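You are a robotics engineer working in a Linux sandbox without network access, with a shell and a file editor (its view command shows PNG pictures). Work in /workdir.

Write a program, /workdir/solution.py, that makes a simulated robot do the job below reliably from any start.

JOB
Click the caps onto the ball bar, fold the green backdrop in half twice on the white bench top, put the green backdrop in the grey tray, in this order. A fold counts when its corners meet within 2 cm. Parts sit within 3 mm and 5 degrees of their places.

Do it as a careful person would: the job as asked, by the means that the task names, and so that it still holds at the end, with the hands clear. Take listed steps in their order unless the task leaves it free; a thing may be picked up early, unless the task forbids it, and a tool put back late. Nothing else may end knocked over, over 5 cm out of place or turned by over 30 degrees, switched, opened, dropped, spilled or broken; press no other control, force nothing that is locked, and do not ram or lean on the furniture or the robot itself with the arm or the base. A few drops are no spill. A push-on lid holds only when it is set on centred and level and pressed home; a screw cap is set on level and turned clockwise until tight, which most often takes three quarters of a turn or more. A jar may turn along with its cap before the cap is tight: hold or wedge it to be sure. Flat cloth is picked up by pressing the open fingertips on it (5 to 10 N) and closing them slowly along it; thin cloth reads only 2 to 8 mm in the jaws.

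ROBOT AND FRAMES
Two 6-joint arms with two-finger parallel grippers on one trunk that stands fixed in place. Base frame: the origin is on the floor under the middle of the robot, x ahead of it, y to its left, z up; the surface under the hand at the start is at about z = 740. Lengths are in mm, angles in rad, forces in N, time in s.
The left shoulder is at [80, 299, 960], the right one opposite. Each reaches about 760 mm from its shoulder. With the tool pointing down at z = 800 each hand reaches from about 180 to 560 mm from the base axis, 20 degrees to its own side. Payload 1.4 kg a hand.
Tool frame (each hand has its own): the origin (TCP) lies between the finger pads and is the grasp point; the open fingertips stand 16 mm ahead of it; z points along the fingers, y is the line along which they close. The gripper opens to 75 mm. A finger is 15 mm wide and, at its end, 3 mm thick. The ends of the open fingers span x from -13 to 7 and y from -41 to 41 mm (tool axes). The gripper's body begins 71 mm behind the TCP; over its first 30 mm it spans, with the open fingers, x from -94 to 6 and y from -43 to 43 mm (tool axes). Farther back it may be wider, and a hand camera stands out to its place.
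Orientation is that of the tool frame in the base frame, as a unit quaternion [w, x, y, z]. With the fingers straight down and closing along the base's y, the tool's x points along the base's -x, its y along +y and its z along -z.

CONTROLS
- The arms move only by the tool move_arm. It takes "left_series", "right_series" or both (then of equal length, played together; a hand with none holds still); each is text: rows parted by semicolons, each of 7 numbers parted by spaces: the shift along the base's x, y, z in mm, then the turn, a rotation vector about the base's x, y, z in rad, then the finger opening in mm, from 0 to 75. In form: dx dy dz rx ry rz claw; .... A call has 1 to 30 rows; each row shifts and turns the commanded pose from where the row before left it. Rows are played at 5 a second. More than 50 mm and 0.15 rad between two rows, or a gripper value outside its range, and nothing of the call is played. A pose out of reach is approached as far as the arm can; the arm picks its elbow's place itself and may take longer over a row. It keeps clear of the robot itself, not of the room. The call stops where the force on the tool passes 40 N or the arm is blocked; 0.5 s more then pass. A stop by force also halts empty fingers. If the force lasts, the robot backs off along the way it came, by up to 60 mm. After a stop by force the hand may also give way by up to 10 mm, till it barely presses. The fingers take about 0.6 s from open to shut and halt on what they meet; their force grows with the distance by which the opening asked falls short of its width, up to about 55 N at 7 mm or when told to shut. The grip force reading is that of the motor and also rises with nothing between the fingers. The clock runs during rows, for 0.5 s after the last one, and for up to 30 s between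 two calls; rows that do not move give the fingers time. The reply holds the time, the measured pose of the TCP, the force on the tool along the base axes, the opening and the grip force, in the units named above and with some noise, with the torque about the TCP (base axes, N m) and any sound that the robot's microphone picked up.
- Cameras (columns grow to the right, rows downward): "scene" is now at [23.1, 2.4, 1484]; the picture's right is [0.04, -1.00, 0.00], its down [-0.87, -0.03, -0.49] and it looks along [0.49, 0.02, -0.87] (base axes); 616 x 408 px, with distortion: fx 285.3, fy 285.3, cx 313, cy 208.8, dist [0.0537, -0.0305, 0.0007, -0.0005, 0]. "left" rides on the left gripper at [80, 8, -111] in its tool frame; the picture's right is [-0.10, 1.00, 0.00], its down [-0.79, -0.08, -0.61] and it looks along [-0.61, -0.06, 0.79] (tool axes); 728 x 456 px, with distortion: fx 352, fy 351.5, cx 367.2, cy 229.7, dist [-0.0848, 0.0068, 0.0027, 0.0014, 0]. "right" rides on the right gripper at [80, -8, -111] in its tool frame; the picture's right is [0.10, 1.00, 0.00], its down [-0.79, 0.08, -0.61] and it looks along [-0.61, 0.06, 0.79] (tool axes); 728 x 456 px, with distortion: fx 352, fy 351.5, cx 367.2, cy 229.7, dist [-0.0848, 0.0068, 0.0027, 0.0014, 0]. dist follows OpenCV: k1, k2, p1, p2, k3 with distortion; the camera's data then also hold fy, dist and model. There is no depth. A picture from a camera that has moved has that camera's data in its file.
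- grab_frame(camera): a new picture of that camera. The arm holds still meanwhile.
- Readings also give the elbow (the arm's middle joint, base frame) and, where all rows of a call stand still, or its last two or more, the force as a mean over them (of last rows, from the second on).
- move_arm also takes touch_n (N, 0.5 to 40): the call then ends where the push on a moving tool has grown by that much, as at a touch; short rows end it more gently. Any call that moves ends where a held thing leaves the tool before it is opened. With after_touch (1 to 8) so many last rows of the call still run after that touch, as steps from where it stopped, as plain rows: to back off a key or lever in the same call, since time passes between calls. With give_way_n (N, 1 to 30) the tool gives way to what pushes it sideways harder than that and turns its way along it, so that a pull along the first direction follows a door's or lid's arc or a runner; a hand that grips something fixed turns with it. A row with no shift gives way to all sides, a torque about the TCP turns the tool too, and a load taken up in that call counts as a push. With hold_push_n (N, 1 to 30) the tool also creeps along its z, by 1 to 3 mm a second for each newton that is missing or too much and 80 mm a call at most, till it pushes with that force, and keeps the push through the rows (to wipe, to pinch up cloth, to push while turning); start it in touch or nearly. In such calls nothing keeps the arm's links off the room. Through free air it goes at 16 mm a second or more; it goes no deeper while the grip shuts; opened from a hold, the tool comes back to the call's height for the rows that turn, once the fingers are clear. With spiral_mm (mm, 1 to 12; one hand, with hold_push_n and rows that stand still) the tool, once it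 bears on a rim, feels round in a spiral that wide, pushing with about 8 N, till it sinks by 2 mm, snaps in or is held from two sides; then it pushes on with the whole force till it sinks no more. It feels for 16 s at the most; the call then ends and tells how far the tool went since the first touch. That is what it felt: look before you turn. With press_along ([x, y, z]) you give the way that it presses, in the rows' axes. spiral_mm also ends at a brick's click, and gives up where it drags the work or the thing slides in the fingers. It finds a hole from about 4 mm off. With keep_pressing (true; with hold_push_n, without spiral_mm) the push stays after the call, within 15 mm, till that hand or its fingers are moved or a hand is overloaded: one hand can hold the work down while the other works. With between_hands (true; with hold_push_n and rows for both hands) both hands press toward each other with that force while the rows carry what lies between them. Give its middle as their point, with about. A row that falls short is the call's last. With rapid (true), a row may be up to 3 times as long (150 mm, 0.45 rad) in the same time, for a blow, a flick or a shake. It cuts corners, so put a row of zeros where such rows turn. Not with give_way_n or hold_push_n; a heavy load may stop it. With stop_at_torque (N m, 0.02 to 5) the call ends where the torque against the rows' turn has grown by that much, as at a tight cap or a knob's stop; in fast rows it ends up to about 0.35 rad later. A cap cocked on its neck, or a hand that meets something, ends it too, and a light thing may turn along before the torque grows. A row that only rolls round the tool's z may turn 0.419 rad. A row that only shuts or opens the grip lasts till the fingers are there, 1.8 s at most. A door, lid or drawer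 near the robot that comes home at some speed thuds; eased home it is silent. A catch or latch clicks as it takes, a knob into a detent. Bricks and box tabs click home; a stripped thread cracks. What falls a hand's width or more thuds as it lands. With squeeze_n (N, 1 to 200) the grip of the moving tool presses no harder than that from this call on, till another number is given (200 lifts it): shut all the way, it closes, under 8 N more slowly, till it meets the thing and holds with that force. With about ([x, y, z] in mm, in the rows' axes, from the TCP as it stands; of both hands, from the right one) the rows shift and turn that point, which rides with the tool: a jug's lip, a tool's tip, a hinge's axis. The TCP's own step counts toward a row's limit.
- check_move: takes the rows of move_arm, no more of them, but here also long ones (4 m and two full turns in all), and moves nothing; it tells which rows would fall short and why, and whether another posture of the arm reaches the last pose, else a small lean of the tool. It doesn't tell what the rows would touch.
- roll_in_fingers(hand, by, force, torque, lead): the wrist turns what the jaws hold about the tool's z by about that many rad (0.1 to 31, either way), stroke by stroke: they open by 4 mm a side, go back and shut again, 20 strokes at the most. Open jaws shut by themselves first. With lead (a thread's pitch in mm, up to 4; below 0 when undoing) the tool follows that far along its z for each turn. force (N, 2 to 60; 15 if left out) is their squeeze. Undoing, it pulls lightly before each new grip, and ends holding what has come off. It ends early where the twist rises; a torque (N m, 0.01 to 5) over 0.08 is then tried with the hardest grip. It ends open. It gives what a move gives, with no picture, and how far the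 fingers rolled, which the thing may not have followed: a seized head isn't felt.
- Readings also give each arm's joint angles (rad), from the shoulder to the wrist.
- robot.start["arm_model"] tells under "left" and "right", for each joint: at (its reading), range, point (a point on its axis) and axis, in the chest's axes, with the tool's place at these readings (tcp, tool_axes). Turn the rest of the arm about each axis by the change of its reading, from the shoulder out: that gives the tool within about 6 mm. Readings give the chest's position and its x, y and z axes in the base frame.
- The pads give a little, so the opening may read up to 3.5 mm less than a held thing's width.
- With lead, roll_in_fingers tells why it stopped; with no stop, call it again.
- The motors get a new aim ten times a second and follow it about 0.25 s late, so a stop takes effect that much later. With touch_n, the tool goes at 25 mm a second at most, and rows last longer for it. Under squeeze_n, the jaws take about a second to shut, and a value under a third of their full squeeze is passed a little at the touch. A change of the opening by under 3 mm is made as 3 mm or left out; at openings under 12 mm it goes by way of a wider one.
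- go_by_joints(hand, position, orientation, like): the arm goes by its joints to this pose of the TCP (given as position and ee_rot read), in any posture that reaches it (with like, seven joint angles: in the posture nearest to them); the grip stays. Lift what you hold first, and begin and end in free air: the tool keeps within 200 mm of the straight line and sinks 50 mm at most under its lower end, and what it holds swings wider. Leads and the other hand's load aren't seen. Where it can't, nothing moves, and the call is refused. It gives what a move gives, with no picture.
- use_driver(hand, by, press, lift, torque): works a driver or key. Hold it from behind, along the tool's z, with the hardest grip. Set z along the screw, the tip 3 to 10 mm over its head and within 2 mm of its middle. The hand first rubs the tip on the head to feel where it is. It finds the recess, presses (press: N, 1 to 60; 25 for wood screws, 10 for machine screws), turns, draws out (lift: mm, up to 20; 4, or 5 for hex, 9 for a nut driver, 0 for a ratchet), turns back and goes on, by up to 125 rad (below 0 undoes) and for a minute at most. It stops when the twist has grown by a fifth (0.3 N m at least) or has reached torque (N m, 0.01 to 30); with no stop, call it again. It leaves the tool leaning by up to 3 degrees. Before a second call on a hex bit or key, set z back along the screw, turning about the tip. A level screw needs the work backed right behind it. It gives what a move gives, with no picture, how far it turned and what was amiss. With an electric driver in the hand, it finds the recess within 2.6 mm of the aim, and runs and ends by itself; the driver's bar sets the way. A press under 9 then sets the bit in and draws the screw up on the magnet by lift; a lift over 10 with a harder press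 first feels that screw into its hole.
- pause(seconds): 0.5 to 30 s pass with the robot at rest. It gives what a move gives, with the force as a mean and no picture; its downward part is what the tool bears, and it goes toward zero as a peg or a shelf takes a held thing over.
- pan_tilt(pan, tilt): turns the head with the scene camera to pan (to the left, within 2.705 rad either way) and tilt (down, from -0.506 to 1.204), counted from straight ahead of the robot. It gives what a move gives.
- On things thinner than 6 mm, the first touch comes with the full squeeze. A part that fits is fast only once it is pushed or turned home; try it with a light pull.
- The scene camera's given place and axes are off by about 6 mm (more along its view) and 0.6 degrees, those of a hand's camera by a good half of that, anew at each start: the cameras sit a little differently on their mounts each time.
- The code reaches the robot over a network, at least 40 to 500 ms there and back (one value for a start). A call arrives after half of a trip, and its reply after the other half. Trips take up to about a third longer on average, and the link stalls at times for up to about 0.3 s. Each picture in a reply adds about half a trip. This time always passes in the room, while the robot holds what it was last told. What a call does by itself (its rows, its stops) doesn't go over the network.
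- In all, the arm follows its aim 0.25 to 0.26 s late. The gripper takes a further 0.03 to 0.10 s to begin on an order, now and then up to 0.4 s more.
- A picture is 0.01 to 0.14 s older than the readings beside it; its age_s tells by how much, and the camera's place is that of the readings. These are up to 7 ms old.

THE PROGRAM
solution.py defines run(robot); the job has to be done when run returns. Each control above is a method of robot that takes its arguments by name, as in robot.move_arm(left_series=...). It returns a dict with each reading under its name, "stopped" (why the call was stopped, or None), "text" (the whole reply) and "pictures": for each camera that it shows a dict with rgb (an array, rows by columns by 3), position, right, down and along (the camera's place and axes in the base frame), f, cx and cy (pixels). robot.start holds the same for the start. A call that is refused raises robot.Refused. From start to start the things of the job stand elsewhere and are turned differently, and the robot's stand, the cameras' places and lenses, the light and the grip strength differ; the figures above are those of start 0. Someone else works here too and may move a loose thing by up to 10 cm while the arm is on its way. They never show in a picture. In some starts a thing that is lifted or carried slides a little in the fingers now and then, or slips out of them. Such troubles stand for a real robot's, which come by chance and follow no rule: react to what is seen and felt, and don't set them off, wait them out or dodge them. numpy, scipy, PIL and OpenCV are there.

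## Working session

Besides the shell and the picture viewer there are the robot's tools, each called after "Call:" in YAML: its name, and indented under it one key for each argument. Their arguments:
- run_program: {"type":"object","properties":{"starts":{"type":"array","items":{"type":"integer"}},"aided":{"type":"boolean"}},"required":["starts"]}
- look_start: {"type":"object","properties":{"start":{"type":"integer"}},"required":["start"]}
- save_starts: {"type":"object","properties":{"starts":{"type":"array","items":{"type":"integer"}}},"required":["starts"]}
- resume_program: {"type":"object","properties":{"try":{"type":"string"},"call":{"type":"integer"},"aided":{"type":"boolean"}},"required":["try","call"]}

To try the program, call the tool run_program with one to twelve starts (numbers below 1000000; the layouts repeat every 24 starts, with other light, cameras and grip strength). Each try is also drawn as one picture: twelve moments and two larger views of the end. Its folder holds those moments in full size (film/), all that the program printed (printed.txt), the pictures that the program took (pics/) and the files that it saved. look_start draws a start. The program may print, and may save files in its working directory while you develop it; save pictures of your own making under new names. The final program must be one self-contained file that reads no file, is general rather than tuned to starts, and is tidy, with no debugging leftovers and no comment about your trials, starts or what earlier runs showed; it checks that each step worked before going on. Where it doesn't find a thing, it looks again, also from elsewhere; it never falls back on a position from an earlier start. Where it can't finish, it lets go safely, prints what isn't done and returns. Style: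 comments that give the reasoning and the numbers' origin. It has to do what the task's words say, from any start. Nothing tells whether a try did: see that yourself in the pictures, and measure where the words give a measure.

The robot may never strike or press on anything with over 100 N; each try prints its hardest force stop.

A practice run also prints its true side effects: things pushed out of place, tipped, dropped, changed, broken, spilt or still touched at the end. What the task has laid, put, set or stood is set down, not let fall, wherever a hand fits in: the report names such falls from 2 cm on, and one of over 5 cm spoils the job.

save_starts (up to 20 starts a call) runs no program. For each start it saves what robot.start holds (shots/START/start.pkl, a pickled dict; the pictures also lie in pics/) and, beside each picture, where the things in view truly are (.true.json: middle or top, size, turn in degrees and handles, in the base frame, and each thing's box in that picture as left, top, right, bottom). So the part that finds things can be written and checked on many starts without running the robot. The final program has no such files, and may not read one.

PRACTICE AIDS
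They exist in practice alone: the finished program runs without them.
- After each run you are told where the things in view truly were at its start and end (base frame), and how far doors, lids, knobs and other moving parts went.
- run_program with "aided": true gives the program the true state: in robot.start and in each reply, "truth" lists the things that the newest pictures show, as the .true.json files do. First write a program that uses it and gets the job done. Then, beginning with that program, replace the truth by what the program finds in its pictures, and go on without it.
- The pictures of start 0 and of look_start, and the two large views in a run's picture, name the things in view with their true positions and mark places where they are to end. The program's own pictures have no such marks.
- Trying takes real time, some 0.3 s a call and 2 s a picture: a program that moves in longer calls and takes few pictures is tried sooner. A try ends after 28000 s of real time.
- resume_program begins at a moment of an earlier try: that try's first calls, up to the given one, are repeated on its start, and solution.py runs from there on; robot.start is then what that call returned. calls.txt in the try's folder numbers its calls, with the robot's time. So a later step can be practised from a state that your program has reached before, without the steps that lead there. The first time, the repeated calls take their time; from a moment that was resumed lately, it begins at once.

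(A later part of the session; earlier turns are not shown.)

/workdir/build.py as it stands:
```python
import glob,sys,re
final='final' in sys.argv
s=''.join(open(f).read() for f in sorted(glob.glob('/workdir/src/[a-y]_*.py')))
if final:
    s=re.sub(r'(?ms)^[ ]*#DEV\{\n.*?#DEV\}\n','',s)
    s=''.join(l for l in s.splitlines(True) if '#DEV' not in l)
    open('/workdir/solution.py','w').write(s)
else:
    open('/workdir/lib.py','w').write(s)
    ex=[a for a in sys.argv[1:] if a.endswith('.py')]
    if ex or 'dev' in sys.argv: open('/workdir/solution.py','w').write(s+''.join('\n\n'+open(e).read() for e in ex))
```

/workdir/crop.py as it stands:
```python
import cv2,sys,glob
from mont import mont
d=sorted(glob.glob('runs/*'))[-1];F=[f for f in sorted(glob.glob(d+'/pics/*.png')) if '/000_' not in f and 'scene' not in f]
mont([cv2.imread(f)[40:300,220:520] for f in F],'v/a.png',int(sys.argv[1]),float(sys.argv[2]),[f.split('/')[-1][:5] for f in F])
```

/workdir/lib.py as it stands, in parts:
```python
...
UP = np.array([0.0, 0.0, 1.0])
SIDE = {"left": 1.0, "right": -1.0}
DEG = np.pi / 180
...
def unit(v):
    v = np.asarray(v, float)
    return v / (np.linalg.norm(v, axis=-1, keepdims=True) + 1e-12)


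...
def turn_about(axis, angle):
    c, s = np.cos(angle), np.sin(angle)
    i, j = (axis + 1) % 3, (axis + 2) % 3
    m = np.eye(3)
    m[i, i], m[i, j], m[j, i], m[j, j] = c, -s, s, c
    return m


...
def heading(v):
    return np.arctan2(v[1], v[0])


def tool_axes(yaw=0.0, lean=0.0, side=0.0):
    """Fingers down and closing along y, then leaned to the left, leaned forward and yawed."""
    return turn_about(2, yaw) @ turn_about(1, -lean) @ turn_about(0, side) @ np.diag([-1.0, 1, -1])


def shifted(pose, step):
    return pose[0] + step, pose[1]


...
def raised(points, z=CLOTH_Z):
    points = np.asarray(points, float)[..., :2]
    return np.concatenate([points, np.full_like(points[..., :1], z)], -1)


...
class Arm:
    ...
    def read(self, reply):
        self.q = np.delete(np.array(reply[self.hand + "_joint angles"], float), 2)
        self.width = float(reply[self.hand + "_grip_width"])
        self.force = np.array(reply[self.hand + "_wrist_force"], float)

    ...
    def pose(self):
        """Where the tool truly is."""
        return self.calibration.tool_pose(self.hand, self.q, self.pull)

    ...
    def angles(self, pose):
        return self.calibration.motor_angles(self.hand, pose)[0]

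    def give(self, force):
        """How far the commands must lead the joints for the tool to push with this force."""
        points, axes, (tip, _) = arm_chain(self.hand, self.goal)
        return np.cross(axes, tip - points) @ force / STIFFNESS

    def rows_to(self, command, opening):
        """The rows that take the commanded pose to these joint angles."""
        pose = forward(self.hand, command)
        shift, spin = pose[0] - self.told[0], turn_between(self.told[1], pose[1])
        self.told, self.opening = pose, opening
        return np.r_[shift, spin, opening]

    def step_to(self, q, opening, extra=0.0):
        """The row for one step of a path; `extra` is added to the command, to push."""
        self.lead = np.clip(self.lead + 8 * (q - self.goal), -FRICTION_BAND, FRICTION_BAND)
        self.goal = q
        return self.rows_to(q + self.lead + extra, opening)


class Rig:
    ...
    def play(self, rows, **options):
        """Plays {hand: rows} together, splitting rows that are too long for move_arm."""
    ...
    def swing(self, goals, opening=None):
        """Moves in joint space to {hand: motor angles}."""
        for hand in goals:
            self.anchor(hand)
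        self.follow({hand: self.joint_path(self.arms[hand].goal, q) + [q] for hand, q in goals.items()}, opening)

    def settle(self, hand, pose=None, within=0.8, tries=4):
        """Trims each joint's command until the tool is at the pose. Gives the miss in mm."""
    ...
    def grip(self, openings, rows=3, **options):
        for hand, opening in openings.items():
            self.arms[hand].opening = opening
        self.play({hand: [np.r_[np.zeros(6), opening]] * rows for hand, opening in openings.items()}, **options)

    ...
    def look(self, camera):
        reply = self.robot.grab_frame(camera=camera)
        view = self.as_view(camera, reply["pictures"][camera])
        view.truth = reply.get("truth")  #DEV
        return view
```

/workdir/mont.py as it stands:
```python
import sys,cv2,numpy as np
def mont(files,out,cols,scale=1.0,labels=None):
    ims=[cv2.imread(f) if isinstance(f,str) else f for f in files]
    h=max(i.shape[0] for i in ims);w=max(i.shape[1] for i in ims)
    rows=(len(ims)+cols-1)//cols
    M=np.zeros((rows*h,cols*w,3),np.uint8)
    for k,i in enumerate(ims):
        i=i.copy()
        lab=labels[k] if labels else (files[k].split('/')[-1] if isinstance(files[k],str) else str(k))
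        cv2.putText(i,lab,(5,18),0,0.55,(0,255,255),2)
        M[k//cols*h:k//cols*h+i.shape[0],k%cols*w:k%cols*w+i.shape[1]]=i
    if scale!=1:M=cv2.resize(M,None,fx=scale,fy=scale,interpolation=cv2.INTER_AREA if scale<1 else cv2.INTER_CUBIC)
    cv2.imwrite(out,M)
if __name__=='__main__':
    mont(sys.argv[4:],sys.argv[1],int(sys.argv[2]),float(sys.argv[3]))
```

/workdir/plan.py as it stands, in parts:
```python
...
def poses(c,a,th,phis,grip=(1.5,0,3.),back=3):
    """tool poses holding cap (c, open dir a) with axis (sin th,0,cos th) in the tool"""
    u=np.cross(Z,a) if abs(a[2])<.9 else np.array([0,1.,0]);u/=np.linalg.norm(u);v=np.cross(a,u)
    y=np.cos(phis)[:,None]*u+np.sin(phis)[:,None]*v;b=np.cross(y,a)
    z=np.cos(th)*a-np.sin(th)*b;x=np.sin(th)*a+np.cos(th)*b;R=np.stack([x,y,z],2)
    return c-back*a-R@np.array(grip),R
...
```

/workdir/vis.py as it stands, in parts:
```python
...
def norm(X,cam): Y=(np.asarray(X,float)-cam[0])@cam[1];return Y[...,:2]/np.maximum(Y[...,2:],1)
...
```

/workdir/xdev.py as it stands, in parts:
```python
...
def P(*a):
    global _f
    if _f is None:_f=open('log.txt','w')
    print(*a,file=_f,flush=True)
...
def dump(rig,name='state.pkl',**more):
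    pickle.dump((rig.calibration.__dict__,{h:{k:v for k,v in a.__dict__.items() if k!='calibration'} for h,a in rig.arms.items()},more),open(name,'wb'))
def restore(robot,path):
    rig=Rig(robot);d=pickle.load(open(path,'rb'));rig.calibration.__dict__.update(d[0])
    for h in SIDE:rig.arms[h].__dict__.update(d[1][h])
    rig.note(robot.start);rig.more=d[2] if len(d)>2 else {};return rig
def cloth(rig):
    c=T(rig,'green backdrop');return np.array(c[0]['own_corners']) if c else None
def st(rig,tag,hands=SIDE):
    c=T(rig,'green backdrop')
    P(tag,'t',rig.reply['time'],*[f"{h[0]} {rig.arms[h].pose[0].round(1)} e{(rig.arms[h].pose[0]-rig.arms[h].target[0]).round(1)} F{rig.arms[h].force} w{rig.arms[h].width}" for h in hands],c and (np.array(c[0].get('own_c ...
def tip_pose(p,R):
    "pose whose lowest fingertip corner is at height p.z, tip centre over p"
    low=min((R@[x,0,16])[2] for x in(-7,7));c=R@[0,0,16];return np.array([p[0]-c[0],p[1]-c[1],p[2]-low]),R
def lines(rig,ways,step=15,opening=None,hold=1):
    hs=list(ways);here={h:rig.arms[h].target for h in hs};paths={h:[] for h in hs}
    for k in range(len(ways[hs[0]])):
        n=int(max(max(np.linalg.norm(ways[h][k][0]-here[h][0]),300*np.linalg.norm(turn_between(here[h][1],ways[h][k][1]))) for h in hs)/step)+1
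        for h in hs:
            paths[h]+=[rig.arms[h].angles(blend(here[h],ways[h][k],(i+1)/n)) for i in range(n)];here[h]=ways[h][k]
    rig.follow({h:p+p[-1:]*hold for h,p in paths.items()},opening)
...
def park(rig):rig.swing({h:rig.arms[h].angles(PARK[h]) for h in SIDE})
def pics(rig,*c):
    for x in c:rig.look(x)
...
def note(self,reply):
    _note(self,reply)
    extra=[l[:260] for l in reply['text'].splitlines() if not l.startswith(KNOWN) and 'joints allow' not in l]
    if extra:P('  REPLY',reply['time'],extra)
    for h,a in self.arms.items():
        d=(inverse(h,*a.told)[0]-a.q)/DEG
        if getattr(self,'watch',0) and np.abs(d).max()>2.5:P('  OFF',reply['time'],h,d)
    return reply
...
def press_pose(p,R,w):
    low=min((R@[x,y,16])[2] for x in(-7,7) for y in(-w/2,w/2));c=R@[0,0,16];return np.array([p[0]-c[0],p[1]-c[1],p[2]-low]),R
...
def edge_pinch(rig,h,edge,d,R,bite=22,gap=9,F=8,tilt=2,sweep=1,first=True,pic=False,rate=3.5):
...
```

Call:
resume_program:
  try: "021_start0"
  call: 95
  aided: true

```text
start 0: the program ran to its end; ended at 196 s after 58 calls; force stops 0; side effects: none; picture: runs/025_start0/film.png
truly, at the start (base frame, mm): sphere cap middle [653.0, 451.0, 759.0], turned -31.0 degrees; sphere cap middle [361.0, 394.0, 759.0], turned 169.0 degrees; sphere cap middle [281.0, 362.0, 759.0], turned -144.0 degrees; sphere cap middle [476.0, 379.0, 759.0], turned 149.0 degrees; green backdrop middle [440.0, 44.0, 741.0], its own corners [[278.0, 225.0, 741.0], [296.0, -154.0, 741.0], [604.0, -137.0, 741.0], [582.0, 241.0, 742.0]], 98% lying open; white bench top top [498.0, -295.0, 740.0], turned -90.0 degrees; tray top [412.0, -342.0, 744.0], turned -90.0 degrees; ball bar middle [383.0, 290.0, 771.0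], turned -90.0 degrees; grey tray middle [412.0, -342.0, 752.0], turned -90.0 degrees
truly, at the end (base frame, mm): sphere cap middle [653.0, 451.0, 759.0], turned -31.0 degrees; sphere cap middle [361.0, 394.0, 759.0], turned 169.0 degrees; sphere cap middle [281.0, 362.0, 759.0], turned -144.0 degrees; sphere cap middle [476.0, 379.0, 759.0], turned 149.0 degrees; green backdrop middle [384.0, 18.0, 743.0], its own corners [[339.0, 205.0, 743.0], [313.0, -175.0, 742.0], [319.0, -174.0, 741.0], [322.0, 208.0, 741.0]], 49% lying open; white bench top top [498.0, -295.0, 740.0], turned -90.0 degrees; tray top [412.0, -342.0, 744.0], turned -90.0 degrees; grey tray middle [412.0, -342.0, 752.0], turned -90.0 degrees; ball bar middle [383.0, 290.0, 771.0], turned -90.0 degrees; hexagon post middle [467.0, -546.0, 776.0], turned -90.0 degrees; hexagon post middle [409.0, -546.0, 776.0], turned -90.0 degrees; hexagon post middle [525.0, -546.0, 776.0], turned -90.0 degrees; hexagon post middle [351.0, -546.0, 776.0], turned -90.0 degrees
```

```bash
cd /workdir && cut -c1-200 $(ls -d runs/* | tail -1)/log.txt
```

```text
bench F 0 [-2.96 -1.19  2.01] [ 0.05  0.65 -0.17] 3.6
bench F 3 [-3.37 -0.23  1.97] [-0.08  0.61  0.01] 6.4
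bench F 6 [-3.3  -0.21  0.99] [-0.08  0.61  0.01] 9.8
bench F 10 [-3.54 -0.71  0.06] [-0.24  0.67  0.01] 12.3
bench F 15 [-3.15 -0.98 -0.52] [-0.35  0.57  0.01] 17.6
  tilt 2 -0.17 [2.79 2.67] 16.3 [-0.38, 0.02, -0.19]
  tilt 4 0.57 [2.69 3.08] 17.6 [-0.56, 0.12, -0.08]
  tilt 6 2.63 [3.39 5.22] 17.2 [-0.57, 0.08, -0.01]
  tilt 8 4.63 [3.19 6.42] 18.8 [-0.59, 0.12, -0.02]
  tilt 6 4.51 [2.98 6.13] 15.8 [-0.38, -0.09, -0.01]
  tilt 4 3.84 [2.23 4.91] 16.4 [-0.24, -0.12, 0.01]
  tilt 2 2.17 [2.34 3.86] 15.9 [-0.24, -0.13, -0.02]
  tilt 0 -0.14 [2.62 2.54] 14.6 [-0.1, -0.17, 0.05]
  tilt -2 -0.24 [2.38 2.21] 14.2 [0.38, -0.18, 0.09]
  tilt -4 -1.99 [3.84 2.47] 15.6 [0.38, -0.16, 0.07]
  tilt -6 -4.2 [5.8  2.88] 15.0 [0.43, -0.16, 0.09]
  tilt -8 -5.91 [7.5  3.39] 18.1 [0.45, -0.22, 0.14]
  tilt -6 -5.89 [7.27 3.18] 16.7 [0.29, -0.05, 0.06]
  tilt -4 -5.13 [7.08 3.51] 16.5 [0.24, -0.04, -0.02]
  tilt -2 -3.29 [5.54 3.25] 15.8 [0.15, 0.01, -0.05]
  tilt 0 -1.14 [3.4 2.6] 15.8 [0.2, -0.06, -0.05]
two F 0 [-1.36  1.32  3.49] [0.05 0.15 0.12] 5.4
two F 3 [-1.42  0.87  3.01] [-0.07  0.1   0.12] 8.0
two F 6 [-1.6   0.71  2.62] [-0.1   0.15  0.24] 9.6
two F 10 [-1.38  0.38  1.71] [-0.22  0.09  0.24] 13.4
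two F 15 [-1.59  0.29  1.27] [-0.22  0.09  0.24] 20.2
  tilt 2 0.34 [4.23 4.47] 16.9 [-0.47, 0.07, -0.03]
  tilt 4 2.01 [4.37 5.78] 18.3 [-0.56, 0.1, -0.08]
  tilt 6 4.13 [4.69 7.57] 18.5 [-0.55, 0.07, 0.0]
  tilt 8 6.01 [4.47 8.66] 18.0 [-0.61, 0.08, -0.07]
  tilt 6 6.11 [4.49 8.75] 17.3 [-0.42, 0.03, 0.01]
  tilt 4 5.5 [4.47 8.3 ] 17.4 [-0.2, -0.09, 0.03]
  tilt 2 3.69 [3.71 6.28] 16.9 [-0.24, -0.08, 0.1]
  tilt 0 1.68 [4.36 5.53] 16.9 [-0.19, -0.05, 0.12]
  tilt -2 0.06 [4.1  4.15] 16.4 [-0.03, -0.12, 0.07]
  tilt -4 -1.07 [5.02 4.28] 16.6 [0.37, -0.13, 0.12]
  tilt -6 -2.7 [6.06 4.18] 17.6 [0.48, -0.13, 0.14]
  tilt -8 -4.31 [7.05 4.05] 16.8 [0.44, -0.14, 0.13]
  tilt -6 -4.67 [8.12 4.87] 16.7 [0.33, 0.04, 0.04]
  tilt -4 -4.16 [7.73 4.83] 18.6 [0.26, 0.02, -0.02]
  tilt -2 -2.17 [5.84 4.32] 17.9 [0.22, 0.05, -0.04]
  tilt 0 -0.48 [4.42 4.09] 18.5 [0.02, 0.0, -0.07]
```

```bash
cd /workdir
cat > x5.py <<'EOF'
def run(robot):
    rig=restore(robot,'/workdir/runs/017_start0/state.pkl');cal=rig.calibration
    C=cloth(rig);bite=25;L=308
    u=unit(C[2]+C[3]-C[0]-C[1]);u[2]=0;v=np.cross(UP,u);yaw=heading(u)
    def R(h,lean,yaw=0):return turn_about(1,-lean*DEG)@tool_axes(yaw-SIDE[h]*np.pi/2)
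    for h in SIDE:
        for att in range(3):
            C=cloth(rig);o,pose=edge_pinch(rig,h,C[0 if h=='left' else 1]-SIDE[h]*v*14,u,R(h,0,yaw),bite=bite,F=11,tilt=2.3,pic=True,first=att==0);P(h,*o)
            lines(rig,{h:[shifted(pose,12*UP+4*u)]});rig.look(h);st(rig,'lift',[h])
            if rig.arms[h].width>.5:break
            rig.grip({h:33},rows=1)
        else:return
    dump(rig,'pinched.pkl');P('pinched',rig.reply['time'])
    span=352-6;y0=35;x0=310
    def at(x,z,lean):return {h:tip_pose(np.array([x,y0+SIDE[h]*span/2,741+z]),R(h,lean)) for h in SIDE}
    def go(*W,step=20):lines(rig,{h:[w[h] for w in W] for h in SIDE},step=step)
    go(at(320,60,0),at(320,150,5),at(320,L-10,25));st(rig,'hang');pics(rig,'left','right')
    go(at(x0-15,L-12,25),at(x0+10,L-45,25),at(x0+L/2,L/2-10,10));st(rig,'laid');pics(rig,'left','right')
    C=cloth(rig);e={'left':C[3],'right':C[2]}
    def fin(z,back):return {h:tip_pose(e[h]+[back+bite,-SIDE[h]*15,z],R(h,0)) for h in SIDE}
    go(fin(50,30));st(rig,'near');pics(rig,'left','right')
    go(fin(14,2),fin(6,0),step=8)
    for h in SIDE:rig.settle(h,within=1.5,tries=2)
    st(rig,'down');pics(rig,'left','right')
    rig.grip({h:2*bite+10 for h in SIDE},rows=1);st(rig,'open');pics(rig,'left','right')
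    lines(rig,{h:[shifted(rig.arms[h].target,90*UP)] for h in SIDE});st(rig,'up');pics(rig,'left','right')
    park(rig);rig.note(robot.pause(seconds=.5));st(rig,'end');dump(rig)
EOF
python3 build.py xdev.py x5.py
```

```text
(no output)
```

Call:
resume_program:
  try: "017_start0"
  call: 55
  aided: true

```text
start 0: the program ran to its end; ended at 150 s after 46 calls; force stops 0; side effects: none; picture: runs/026_start0/film.png
truly, at the start (base frame, mm): sphere cap middle [653.0, 451.0, 759.0], turned -31.0 degrees; sphere cap middle [361.0, 394.0, 759.0], turned 169.0 degrees; sphere cap middle [281.0, 362.0, 759.0], turned -144.0 degrees; sphere cap middle [476.0, 379.0, 759.0], turned 149.0 degrees; green backdrop middle [440.0, 44.0, 741.0], its own corners [[278.0, 225.0, 741.0], [296.0, -154.0, 741.0], [604.0, -137.0, 741.0], [582.0, 241.0, 742.0]], 98% lying open; white bench top top [498.0, -295.0, 740.0], turned -90.0 degrees; tray top [412.0, -342.0, 744.0], turned -90.0 degrees; ball bar middle [383.0, 290.0, 771.0], turned -90.0 degrees; grey tray middle [412.0, -342.0, 752.0], turned -90.0 degrees
truly, at the end (base frame, mm): sphere cap middle [653.0, 451.0, 759.0], turned -31.0 degrees; sphere cap middle [361.0, 394.0, 759.0], turned 169.0 degrees; sphere cap middle [281.0, 362.0, 759.0], turned -144.0 degrees; sphere cap middle [476.0, 379.0, 759.0], turned 149.0 degrees; green backdrop middle [375.0, 40.0, 742.0], its own corners [[332.0, 212.0, 742.0], [344.0, -150.0, 743.0], [324.0, -152.0, 741.0], [321.0, 229.0, 741.0]], 51% lying open; white bench top top [498.0, -295.0, 740.0], turned -90.0 degrees; tray top [412.0, -342.0, 744.0], turned -90.0 degrees; hexagon post middle [351.0, -546.0, 776.0], turned -90.0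 degrees; hexagon post middle [409.0, -546.0, 776.0], turned -90.0 degrees; hexagon post middle [351.0, -604.0, 776.0], turned -90.0 degrees; hexagon post middle [467.0, -546.0, 776.0], turned -90.0 degrees; grey tray middle [412.0, -342.0, 752.0], turned -90.0 degrees; hexagon post middle [409.0, -604.0, 776.0], turned -90.0 degrees; ball bar middle [383.0, 290.0, 771.0], turned -90.0 degrees; post holder middle [438.0, -575.0, 747.0], turned -90.0 degrees; hexagon post middle [467.0, -604.0, 776.0], turned -90.0 degrees
```

```bash
cd /workdir && cut -c1-260 $(ls -d runs/* | tail -1)/log.txt; tail -1 $(ls -d runs/* | tail -1)/calls.txt; python3 crop.py 6 0.85
```

```text
left [-6.47  2.23 -0.79] -1.0464267592482288 16.5 5.368448045209401 w 1.7
lift t 104.8 l [307.  210.2 768.4] e[-0.1 -2.   1. ] F[-1.5 -0.9 -3.8] w1.7 ([[299, 209, 746], [293, -150, 741], [602, -135, 741], [576, 247, 742]], 766.0, 0.96)
right [0.74 2.02 3.59] 0.15899169074463818 20.3 6.884201586967971 w 2.7
lift t 122.5 r [ 318.8 -130.9  768.3] e[-1.1  3.1 -3.1] F[-0.1  1.4 -3.9] w2.7 ([[302, 208, 747], [322, -143, 749], [591, -142, 741], [580, 241, 742]], 768.0, 0.94)
pinched 122.5
hang t 126.5 l [ 312.2  207.  1054.2] e[-1.9 -0.8  1.2] F[ 1.8  0.3 -2.2] w1.7 r [ 313.9 -136.7 1052.2] e[-0.2  1.5 -0.3] F[ 2.  -0.5 -4.2] w2.7 ([[314, 209, 1023], [319, -148, 1038], [302, -155, 756], [326, 216, 758]], 1049.0, 0.13)
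laid t 130.7 l [461.9 206.8 901.5] e[ 0.  -0.2 -1.2] F[-8.8  2.7 -1.2] w1.7 r [ 461.1 -135.4  901.1] e[ 0.   1.2 -0.6] F[-10.3  -3.3  -1. ] w2.7 ([[459, 204, 873], [466, -147, 883], [322, -153, 741], [322, 228, 741]], 896.0, 0.59)
near t 133.1 l [374.8 214.9 807. ] e[-2.5  0.4 -1. ] F[-0.2  0.7  3.7] w1.7 r [ 375.9 -139.5  806.6] e[-2.1 -0.  -1.5] F[ 0.1 -1.   2.4] w2.7 ([[366, 211, 782], [378, -151, 787], [322, -153, 741], [322, 228, 741]], 800.0, 0.51)
down t 139.5 l [342.6 217.  762.2] e[-2.9  3.6 -1.3] F[-0.3 -0.4  2.7] w1.7 r [ 348.1 -137.6  763.1] e[0.7 2.2 0.4] F[-2.  -0.5 -2.7] w2.7 ([[334, 209, 742], [351, -150, 744], [325, -152, 741], [322, 228, 741]], 756.0, 0.51)
open t 140.9 l [341.7 216.4 761.7] e[-3.9  3.1 -1.8] F[-1.1  0.5  2.5] w60.2 r [ 349.  -137.4  763.5] e[1.6 2.4 0.8] F[-1.7 -0.8 -2. ] w59.8 ([[332, 212, 742], [343, -150, 743], [324, -152, 741], [321, 229, 741]], 756.0, 0.51)
up t 143.3 l [346.6 215.2 852.8] e[ 0.3  1.  -0.1] F[-0.3  1.1 -3.6] w60.2 r [ 348.5 -139.7  848.9] e[ 0.4  1.2 -2.8] F[ 0.4 -0.4 -3.9] w59.8 ([[332, 212, 742], [344, -150, 743], [324, -152, 741], [321, 229, 741]], 755.0, 0.51)
end t 149.8 l [ 330.6  441.9 1000.2] e[-0.2  1.8  0.8] F[ 0.3  0.  -4.2] w60.2 r [ 332.  -439.2  998. ] e[ 1.3  0.4 -1. ] F[ 0.2  0.7 -3.4] w59.8 ([[332, 212, 742], [344, -150, 743], [324, -152, 741], [321, 229, 741]], 755.0, 0.51)
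101 149.8 s pause
```

View /workdir/v/a.png

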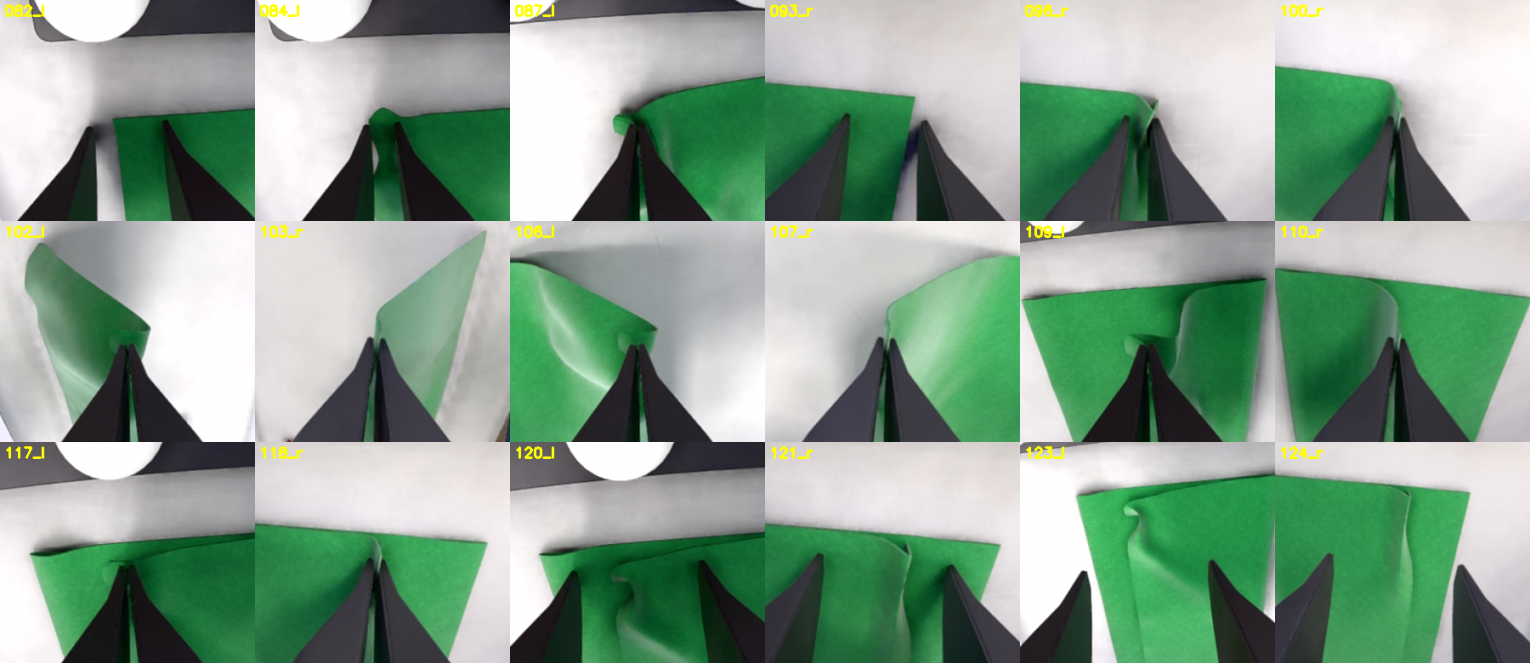

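```bash
cd /workdir
grep -n "114.4" runs/021_start0/calls.txt; cat > x12.py <<'EOF'
def run(robot):
    rig=restore(robot,'/workdir/runs/021_start0/pinched.pkl');cal=rig.calibration;L=308
    def R(h,lean,yaw=0):return turn_about(1,-lean*DEG)@tool_axes(yaw-SIDE[h]*np.pi/2)
    span=np.linalg.norm(rig.arms['left'].pose[0]-rig.arms['right'].pose[0])-1;y0=45;x0=320;P(span)
    def at(x,z,lean):return {h:tip_pose(np.array([x,y0+SIDE[h]*span/2,741+z]),R(h,lean)) for h in SIDE}
    def go(*W,step=20):lines(rig,{h:[w[h] for w in W] for h in SIDE},step=step)
    lines(rig,{h:[shifted(rig.arms[h].target,30*UP)] for h in SIDE});st(rig,'lift')
    go(at(320,150,5),at(x0-10,L-25,25));st(rig,'hang')
    go(at(x0+10,L-55,25),at(x0+L/2-10,L/2-15,10));st(rig,'laid');pics(rig,'left','right')
    C=cloth(rig);e={'left':C[3],'right':C[2]};mid=(C[2]+C[3])/2;v=unit(C[3]-C[2]);u=np.cross(v,UP)
    def fin(z,back):return {h:tip_pose(mid+(back+26)*u+SIDE[h]*span/2*v+z*UP,R(h,0,heading(u))) for h in SIDE}
    go(fin(80,35),fin(45,5));st(rig,'near');pics(rig,'left','right')
    go(fin(25,-3),fin(6,2),step=6)
    st(rig,'down');pics(rig,'left','right')
    rig.grip({h:56 for h in SIDE},rows=1);st(rig,'open');pics(rig,'left','right')
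    lines(rig,{h:[shifted(rig.arms[h].target,90*UP)] for h in SIDE});st(rig,'up');pics(rig,'left','right')
    park(rig);rig.note(robot.pause(seconds=.5));st(rig,'end');dump(rig);pics(rig,'scene')
EOF
python3 build.py xdev.py x12.py
```

```text
69:69 114.4 s move_arm
70:70 114.4 s grab_frame
```

Call:
resume_program:
  try: "021_start0"
  call: 69
  aided: true

```text
start 0: the program ran to its end; ended at 141 s after 22 calls; force stops 0; side effects: none; picture: runs/027_start0/film.png
truly, at the start (base frame, mm): sphere cap middle [653.0, 451.0, 759.0], turned -31.0 degrees; sphere cap middle [361.0, 394.0, 759.0], turned 169.0 degrees; sphere cap middle [281.0, 362.0, 759.0], turned -144.0 degrees; sphere cap middle [476.0, 379.0, 759.0], turned 149.0 degrees; green backdrop middle [440.0, 44.0, 741.0], its own corners [[278.0, 225.0, 741.0], [296.0, -154.0, 741.0], [604.0, -137.0, 741.0], [582.0, 241.0, 742.0]], 98% lying open; white bench top top [498.0, -295.0, 740.0], turned -90.0 degrees; tray top [412.0, -342.0, 744.0], turned -90.0 degrees; ball bar middle [383.0, 290.0, 771.0], turned -90.0 degrees; grey tray middle [412.0, -342.0, 752.0], turned -90.0 degrees
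truly, at the end (base frame, mm): sphere cap middle [653.0, 451.0, 759.0], turned -31.0 degrees; sphere cap middle [361.0, 394.0, 759.0], turned 169.0 degrees; sphere cap middle [281.0, 362.0, 759.0], turned -144.0 degrees; sphere cap middle [476.0, 379.0, 759.0], turned 149.0 degrees; green backdrop middle [378.0, 40.0, 744.0], its own corners [[346.0, 227.0, 743.0], [357.0, -150.0, 743.0], [341.0, -152.0, 741.0], [330.0, 230.0, 741.0]], 47% lying open; white bench top top [498.0, -295.0, 740.0], turned -90.0 degrees; tray top [412.0, -342.0, 744.0], turned -90.0 degrees; hexagon post middle [351.0, -546.0, 776.0], turned -90.0 degrees; hexagon post middle [409.0, -546.0, 776.0], turned -90.0 degrees; hexagon post middle [351.0, -604.0, 776.0], turned -90.0 degrees; hexagon post middle [467.0, -546.0, 776.0], turned -90.0 degrees; grey tray middle [412.0, -342.0, 752.0], turned -90.0 degrees; ball bar middle [383.0, 290.0, 771.0], turned -90.0 degrees; hexagon post middle [409.0, -604.0, 776.0], turned -90.0 degrees; post holder middle [438.0, -575.0, 747.0], turned -90.0 degrees; hexagon post middle [467.0, -604.0, 776.0], turned -90.0 degrees
```

```bash
cd /workdir && cat > s2.sh <<'EOF'
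#!/bin/bash
d=$(ls -d runs/* | tail -1); echo $d; cut -c1-${W:-260} $d/log.txt; tail -1 $d/calls.txt; python3 crop.py ${1:-6} ${2:-0.85}
EOF
chmod +x s2.sh; ./s2.sh 5 1
```

```text
runs/027_start0
354.4764066911374
lift t 115.7 l [302.4 216.5 785.2] e[ 0.5  0.2 -1.4] F[-0.8  0.6 -3.9] w2.7 r [ 319.5 -140.9  787.2] e[ 1.4 -0.8 -2.5] F[-0.1  0.7 -4.1] w2.0 ([[299, 227, 757], [317, -153, 756], [589, -140, 741], [570, 243, 742]], 780.0, 0.95)
hang t 119.3 l [ 302.5  222.  1038. ] e[-1.6 -0.  -0.1] F[ 0.4  1.5 -4.4] w2.7 r [ 302.8 -132.6 1036. ] e[-1.3 -0.1 -1.5] F[ 0.9 -1.7 -4. ] w2.0 ([[309, 234, 1006], [309, -145, 1008], [327, -150, 755], [298, 232, 753]], 1033.0, 0.14)
laid t 122.3 l [461.1 221.7 894.1] e[-0.8  0.4 -3.6] F[-7.5  1.  -1.8] w2.7 r [ 462.2 -131.3  895.5] e[ 1.1 -0.5 -1.2] F[-8.6 -4.2 -1.9] w2.0 ([[466, 229, 863], [466, -143, 864], [340, -152, 741], [330, 230, 741]], 889.0, 0.56)
near t 124.9 l [356.1 220.5 796.8] e[-4.5  1.6 -4. ] F[ 6.6 -2.7 -1.1] w2.7 r [ 368.1 -140.8  796.3] e[-2.9 -1.6 -5.2] F[ 7.2  2.7 -2.1] w2.0 ([[355, 230, 768], [366, -154, 765], [340, -152, 741], [330, 230, 741]], 793.0, 0.47)
down t 127.5 l [361.5 215.7 763.6] e[ 2.3 -0.4 -0.8] F[-2.8  1.1  2.5] w2.7 r [ 369.6 -134.7  767.7] e[2.8 2.1 3.9] F[-5.1 -1.6  4.7] w2.0 ([[351, 225, 743], [361, -149, 742], [341, -152, 741], [330, 230, 741]], 768.0, 0.47)
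open t 128.9 l [361.5 214.7 763.6] e[ 2.3 -1.4 -0.8] F[-3.9  0.5  2. ] w56.1 r [ 370.1 -134.8  764.7] e[3.3 2.1 0.8] F[-4.1 -1.8  2.2] w55.8 ([[346, 227, 743], [357, -150, 743], [341, -152, 741], [330, 230, 741]], 767.0, 0.47)
up t 131.3 l [359.7 215.5 851.2] e[-0.1 -1.2 -2.5] F[-1.2  0.7 -4.1] w56.1 r [ 367.  -137.5  849.7] e[-0.5  0.6 -3.1] F[-0.5 -1.4 -3.8] w55.8 ([[346, 227, 743], [357, -150, 743], [341, -152, 741], [330, 230, 741]], 767.0, 0.47)
end t 140.7 l [331.1 439.8 998.9] e[ 0.3 -0.4 -0.5] F[ 0.6 -2.  -3.5] w56.1 r [ 329.9 -440.7  999.5] e[-0.8 -1.1  0.4] F[ 0.2  0.8 -4.6] w55.8 ([[346, 227, 743], [357, -150, 743], [341, -152, 741], [330, 230, 741]], 767.0, 0.47)
91 140.8 s grab_frame
```

View /workdir/v/a.png

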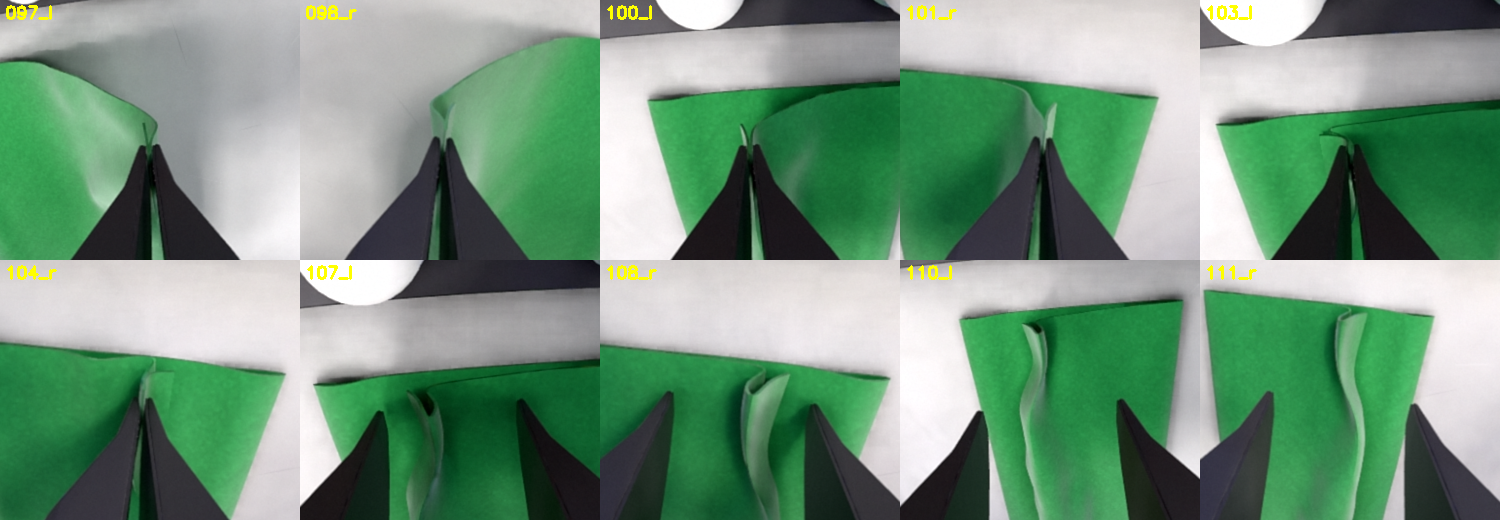

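```bash
cd /workdir
cat >> xdev.py <<'EOF'
def unpinch(rig,poses,outs,w,F=4,rate=4,sweep=1):
    rows={}
    for h,p in poses.items():
        a=rig.arms[h];rows[h]=[a.step_to(a.angles(p),0)];e=a.give(-F*UP);rows[h]+=[a.step_to(a.goal,0,e)]*1
    rig.play(rows);st(rig,'touch',poses)
    for h,p in poses.items():
        a=rig.arms[h];e=a.give(-F*UP)
        rows[h]=[a.step_to(a.angles(shifted(p,(sweep+.01)*outs[h]*min(x+rate,w)/2)),x,e) for x in list(np.arange(8,w,rate))+[w]]
    rig.play(rows)
EOF
python3 - <<'EOF'
s=open('/workdir/x12.py').read()
s=s.replace("rig.grip({h:56 for h in SIDE},rows=1);","unpinch(rig,fin({'left':0,'right':3.},2),{h:-u for h in SIDE},44);")
s=s.replace("+z*UP,R(h,0,heading(u)))","+(z[h] if isinstance(z,dict) else z)*UP,R(h,1,heading(u)))")
open('/workdir/x12.py','w').write(s)
EOF
python3 build.py xdev.py x12.py
```

```text
(no output)
```

Call:
resume_program:
  try: "021_start0"
  call: 69
  aided: true

```text
start 0: the program ran to its end; ended at 141 s after 23 calls; force stops 0; side effects: none; picture: runs/028_start0/film.png
truly, at the start (base frame, mm): sphere cap middle [653.0, 451.0, 759.0], turned -31.0 degrees; sphere cap middle [361.0, 394.0, 759.0], turned 169.0 degrees; sphere cap middle [281.0, 362.0, 759.0], turned -144.0 degrees; sphere cap middle [476.0, 379.0, 759.0], turned 149.0 degrees; green backdrop middle [440.0, 44.0, 741.0], its own corners [[278.0, 225.0, 741.0], [296.0, -154.0, 741.0], [604.0, -137.0, 741.0], [582.0, 241.0, 742.0]], 98% lying open; white bench top top [498.0, -295.0, 740.0], turned -90.0 degrees; tray top [412.0, -342.0, 744.0], turned -90.0 degrees; ball bar middle [383.0, 290.0, 771.0], turned -90.0 degrees; grey tray middle [412.0, -342.0, 752.0], turned -90.0 degrees
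truly, at the end (base frame, mm): sphere cap middle [653.0, 451.0, 759.0], turned -31.0 degrees; sphere cap middle [361.0, 394.0, 759.0], turned 169.0 degrees; sphere cap middle [281.0, 362.0, 759.0], turned -144.0 degrees; sphere cap middle [476.0, 379.0, 759.0], turned 149.0 degrees; green backdrop middle [346.0, 37.0, 745.0], its own corners [[313.0, 226.0, 743.0], [322.0, -154.0, 744.0], [313.0, -156.0, 741.0], [303.0, 227.0, 741.0]], 45% lying open; white bench top top [498.0, -295.0, 740.0], turned -90.0 degrees; tray top [412.0, -342.0, 744.0], turned -90.0 degrees; hexagon post middle [351.0, -546.0, 776.0], turned -90.0 degrees; hexagon post middle [409.0, -546.0, 776.0], turned -90.0 degrees; hexagon post middle [351.0, -604.0, 776.0], turned -90.0 degrees; hexagon post middle [467.0, -546.0, 776.0], turned -90.0 degrees; grey tray middle [412.0, -342.0, 752.0], turned -90.0 degrees; ball bar middle [383.0, 290.0, 771.0], turned -90.0 degrees; hexagon post middle [409.0, -604.0, 776.0], turned -90.0 degrees; post holder middle [438.0, -575.0, 747.0], turned -90.0 degrees; hexagon post middle [467.0, -604.0, 776.0], turned -90.0 degrees
```

```bash
cd /workdir && ./s2.sh 5 1 | tail -7
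```

```text
near t 124.9 l [356.6 220.1 796.4] e[-4.6  1.9 -4.4] F[ 6.3 -2.4 -1.2] w2.7 r [ 367.1 -142.3  796.2] e[-3.7 -2.6 -5.2] F[ 7.   2.5 -2.2] w2.0 ([[356, 230, 768], [366, -155, 765], [340, -152, 741], [331, 229, 741]], 793.0, 0.47)
down t 127.5 l [361.1 215.2 763.7] e[ 1.3 -0.2 -0.7] F[-3.8  1.9  2.8] w2.7 r [ 369.9 -134.3  768.4] e[3.4 3.1 4.6] F[-4.8 -1.2  4.4] w2.0 ([[352, 225, 742], [362, -147, 742], [342, -153, 741], [331, 229, 741]], 769.0, 0.47)
touch t 128.7 l [359.9 215.6 758.3] e[ 1.  -0.2  0.3] F[ 2.  -2.2 10.4] w2.7 r [ 371.1 -132.6  763.6] e[4.4 4.6 2.7] F[-1.3  0.7  9. ] w2.0 ([[352, 225, 742], [363, -146, 742], [342, -153, 741], [331, 229, 741]], 769.0, 0.47)
open t 131.2 l [345.9 214.2 758.8] e[10.2 -3.3  2.9] F[ 6.4 -0.2  5.8] w43.9 r [ 357.9 -134.5  763.5] e[12.5  5.7  4. ] F[6.4 1.  6.5] w44.2 ([[318, 224, 742], [328, -148, 743], [317, -155, 741], [306, 228, 741]], 768.0, 0.44)
up t 133.7 l [338.5 218.8 844.4] e[ 2.7  2.3 -0.8] F[-0.6 -1.  -3.9] w43.9 r [ 348.6 -143.   846.6] e[ 3.8 -3.8 -1.9] F[ 1.4 -0.5 -3.8] w44.5 ([[313, 226, 743], [322, -154, 744], [313, -156, 741], [303, 227, 741]], 768.0, 0.45)
end t 140.7 l [331.2 441.3 998.5] e[ 0.4  1.1 -0.9] F[ 0.3  0.3 -3.9] w43.9 r [ 330.8 -439.8  998.4] e[ 0.  -0.2 -0.7] F[ 0.6 -0.2 -3.3] w44.5 ([[313, 226, 743], [322, -154, 744], [313, -156, 741], [303, 227, 741]], 768.0, 0.45)
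92 140.8 s grab_frame
```

View /workdir/v/a.png

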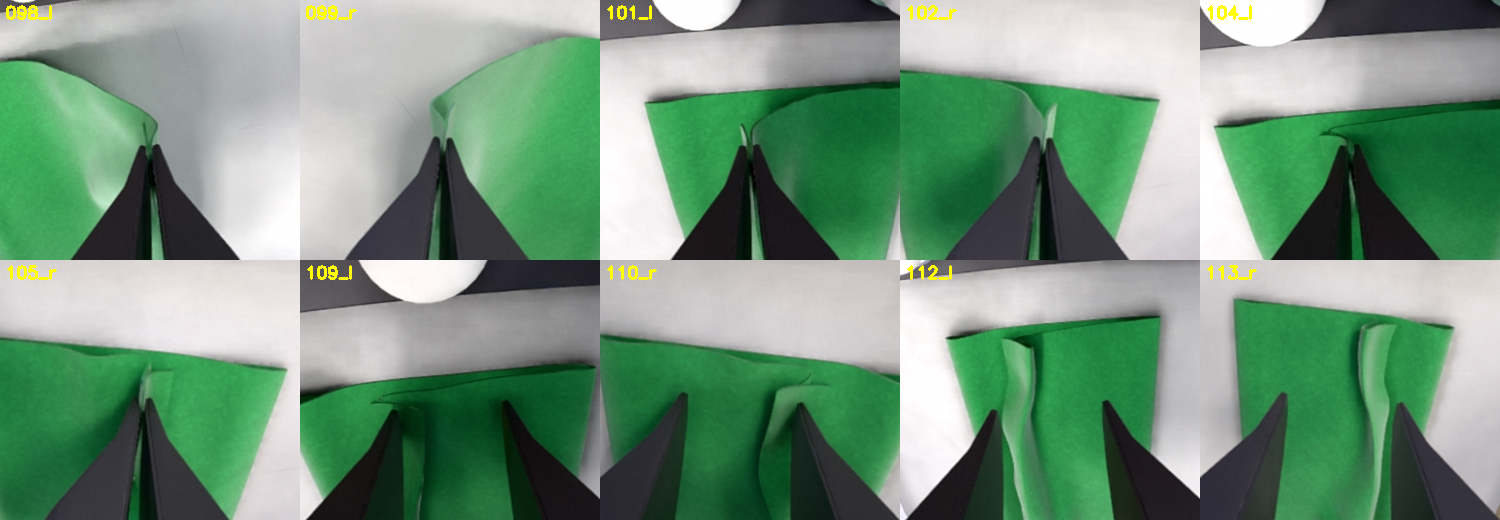

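```bash
cd /workdir
cat >> xdev.py <<'EOF'
def top_pinch(rig,poses,w,F=11,first=True,rate=4):
    if first:rig.swing({h:rig.arms[h].angles(shifted(p,50*UP)) for h,p in poses.items()},opening=w)
    lines(rig,{h:[shifted(p,16*UP),shifted(p,12*UP),shifted(p,9*UP)] for h,p in poses.items()},opening=w)
    for h in poses:rig.settle(h,shifted(poses[h],9*UP),within=1.2,tries=3)
    rows={}
    for h in poses:
        a=rig.arms[h];rows[h]=[a.step_to(a.angles(shifted(poses[h],z*UP)),w) for z in(6,3,0)];e=a.give(-F*UP)
        rows[h]+=[a.step_to(a.goal,w,e*t) for t in(.5,1,1)]
    rig.play(rows);st(rig,'press',poses);pics(rig,*poses)
    for h in poses:
        a=rig.arms[h];e=a.give(-F*UP)
        rows[h]=[a.rows_to(a.goal+a.lead+e*(1+.01*(-1)**i),x) for i,x in enumerate(np.arange(w-rate,11,-rate))]
    try:rig.play(rows)
    except Stopped as e:pass
    rig.grip({h:0 for h in poses},rows=1);st(rig,'shut',poses)
EOF
cat > x13.py <<'EOF'
def run(robot):
    rig=restore(robot,'/workdir/runs/017_start0/state.pkl');cal=rig.calibration
    C=cloth(rig);w=40;L=308
    u=unit(C[2]+C[3]-C[0]-C[1]);u[2]=0;v=np.cross(UP,u);yaw=heading(u)
    def R(h,lean,yaw=0):return turn_about(1,-lean*DEG)@tool_axes(yaw-SIDE[h]*np.pi/2)
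    g={h:raised(C[0 if h=='left' else 1]+L/2*u-SIDE[h]*v*14) for h in SIDE}
    top_pinch(rig,{h:press_pose(g[h],R(h,0,yaw),w) for h in SIDE},w);pics(rig,'left','right')
    if min(a.width for a in rig.arms.values())<1:return
    span=np.linalg.norm(rig.arms['left'].pose[0]-rig.arms['right'].pose[0])-2;y0=35;x0=335
    def at(x,z,lean):return {h:tip_pose(np.array([x,y0+SIDE[h]*span/2,741+z]),R(h,lean)) for h in SIDE}
    def go(*W,step=20):lines(rig,{h:[w[h] for w in W] for h in SIDE},step=step)
    lines(rig,{h:[shifted(rig.arms[h].target,30*UP)] for h in SIDE});st(rig,'lift')
    go(at(x0+L/2,L/2,10),at(x0+L/2+10,L/2+5,10));st(rig,'hang');pics(rig,'left','right','scene')
    go(at(x0+L/2-30,L/2-30,15),at(x0+25,25,25));st(rig,'laid');pics(rig,'left','right')
    go(at(x0,8,35),step=10);st(rig,'down');pics(rig,'left','right')
    rig.grip({h:30 for h in SIDE},rows=1);st(rig,'open')
    lines(rig,{h:[shifted(rig.arms[h].target,np.array([-25,0,25.])),shifted(rig.arms[h].target,np.array([-25,0,90.]))] for h in SIDE});st(rig,'up');pics(rig,'left','right')
    park(rig);rig.note(robot.pause(seconds=.5));st(rig,'end');dump(rig);pics(rig,'scene')
EOF
python3 build.py xdev.py x13.py
```

```text
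(no output)
```

Call:
resume_program:
  try: "017_start0"
  call: 55
  aided: true

```text
start 0: the program ran to its end; ended at 132 s after 31 calls; force stops 0; side effects: none; picture: runs/029_start0/film.png
truly, at the start (base frame, mm): sphere cap middle [653.0, 451.0, 759.0], turned -31.0 degrees; sphere cap middle [361.0, 394.0, 759.0], turned 169.0 degrees; sphere cap middle [281.0, 362.0, 759.0], turned -144.0 degrees; sphere cap middle [476.0, 379.0, 759.0], turned 149.0 degrees; green backdrop middle [440.0, 44.0, 741.0], its own corners [[278.0, 225.0, 741.0], [296.0, -154.0, 741.0], [604.0, -137.0, 741.0], [582.0, 241.0, 742.0]], 98% lying open; white bench top top [498.0, -295.0, 740.0], turned -90.0 degrees; tray top [412.0, -342.0, 744.0], turned -90.0 degrees; ball bar middle [383.0, 290.0, 771.0], turned -90.0 degrees; grey tray middle [412.0, -342.0, 752.0], turned -90.0 degrees
truly, at the end (base frame, mm): sphere cap middle [653.0, 451.0, 759.0], turned -31.0 degrees; sphere cap middle [361.0, 394.0, 759.0], turned 169.0 degrees; sphere cap middle [281.0, 362.0, 759.0], turned -144.0 degrees; sphere cap middle [476.0, 379.0, 759.0], turned 149.0 degrees; green backdrop middle [400.0, 35.0, 741.0], its own corners [[468.0, 230.0, 741.0], [475.0, -159.0, 741.0], [476.0, -157.0, 742.0], [470.0, 226.0, 744.0]], 51% lying open; white bench top top [498.0, -295.0, 740.0], turned -90.0 degrees; tray top [412.0, -342.0, 744.0], turned -90.0 degrees; hexagon post middle [351.0, -546.0, 776.0], turned -90.0 degrees; hexagon post middle [409.0, -546.0, 776.0], turned -90.0 degrees; hexagon post middle [351.0, -604.0, 776.0], turned -90.0 degrees; hexagon post middle [467.0, -546.0, 776.0], turned -90.0 degrees; grey tray middle [412.0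, -342.0, 752.0], turned -90.0 degrees; ball bar middle [383.0, 290.0, 771.0], turned -90.0 degrees; hexagon post middle [409.0, -604.0, 776.0], turned -90.0 degrees; post holder middle [438.0, -575.0, 747.0], turned -90.0 degrees; hexagon post middle [467.0, -604.0, 776.0], turned -90.0 degrees
```

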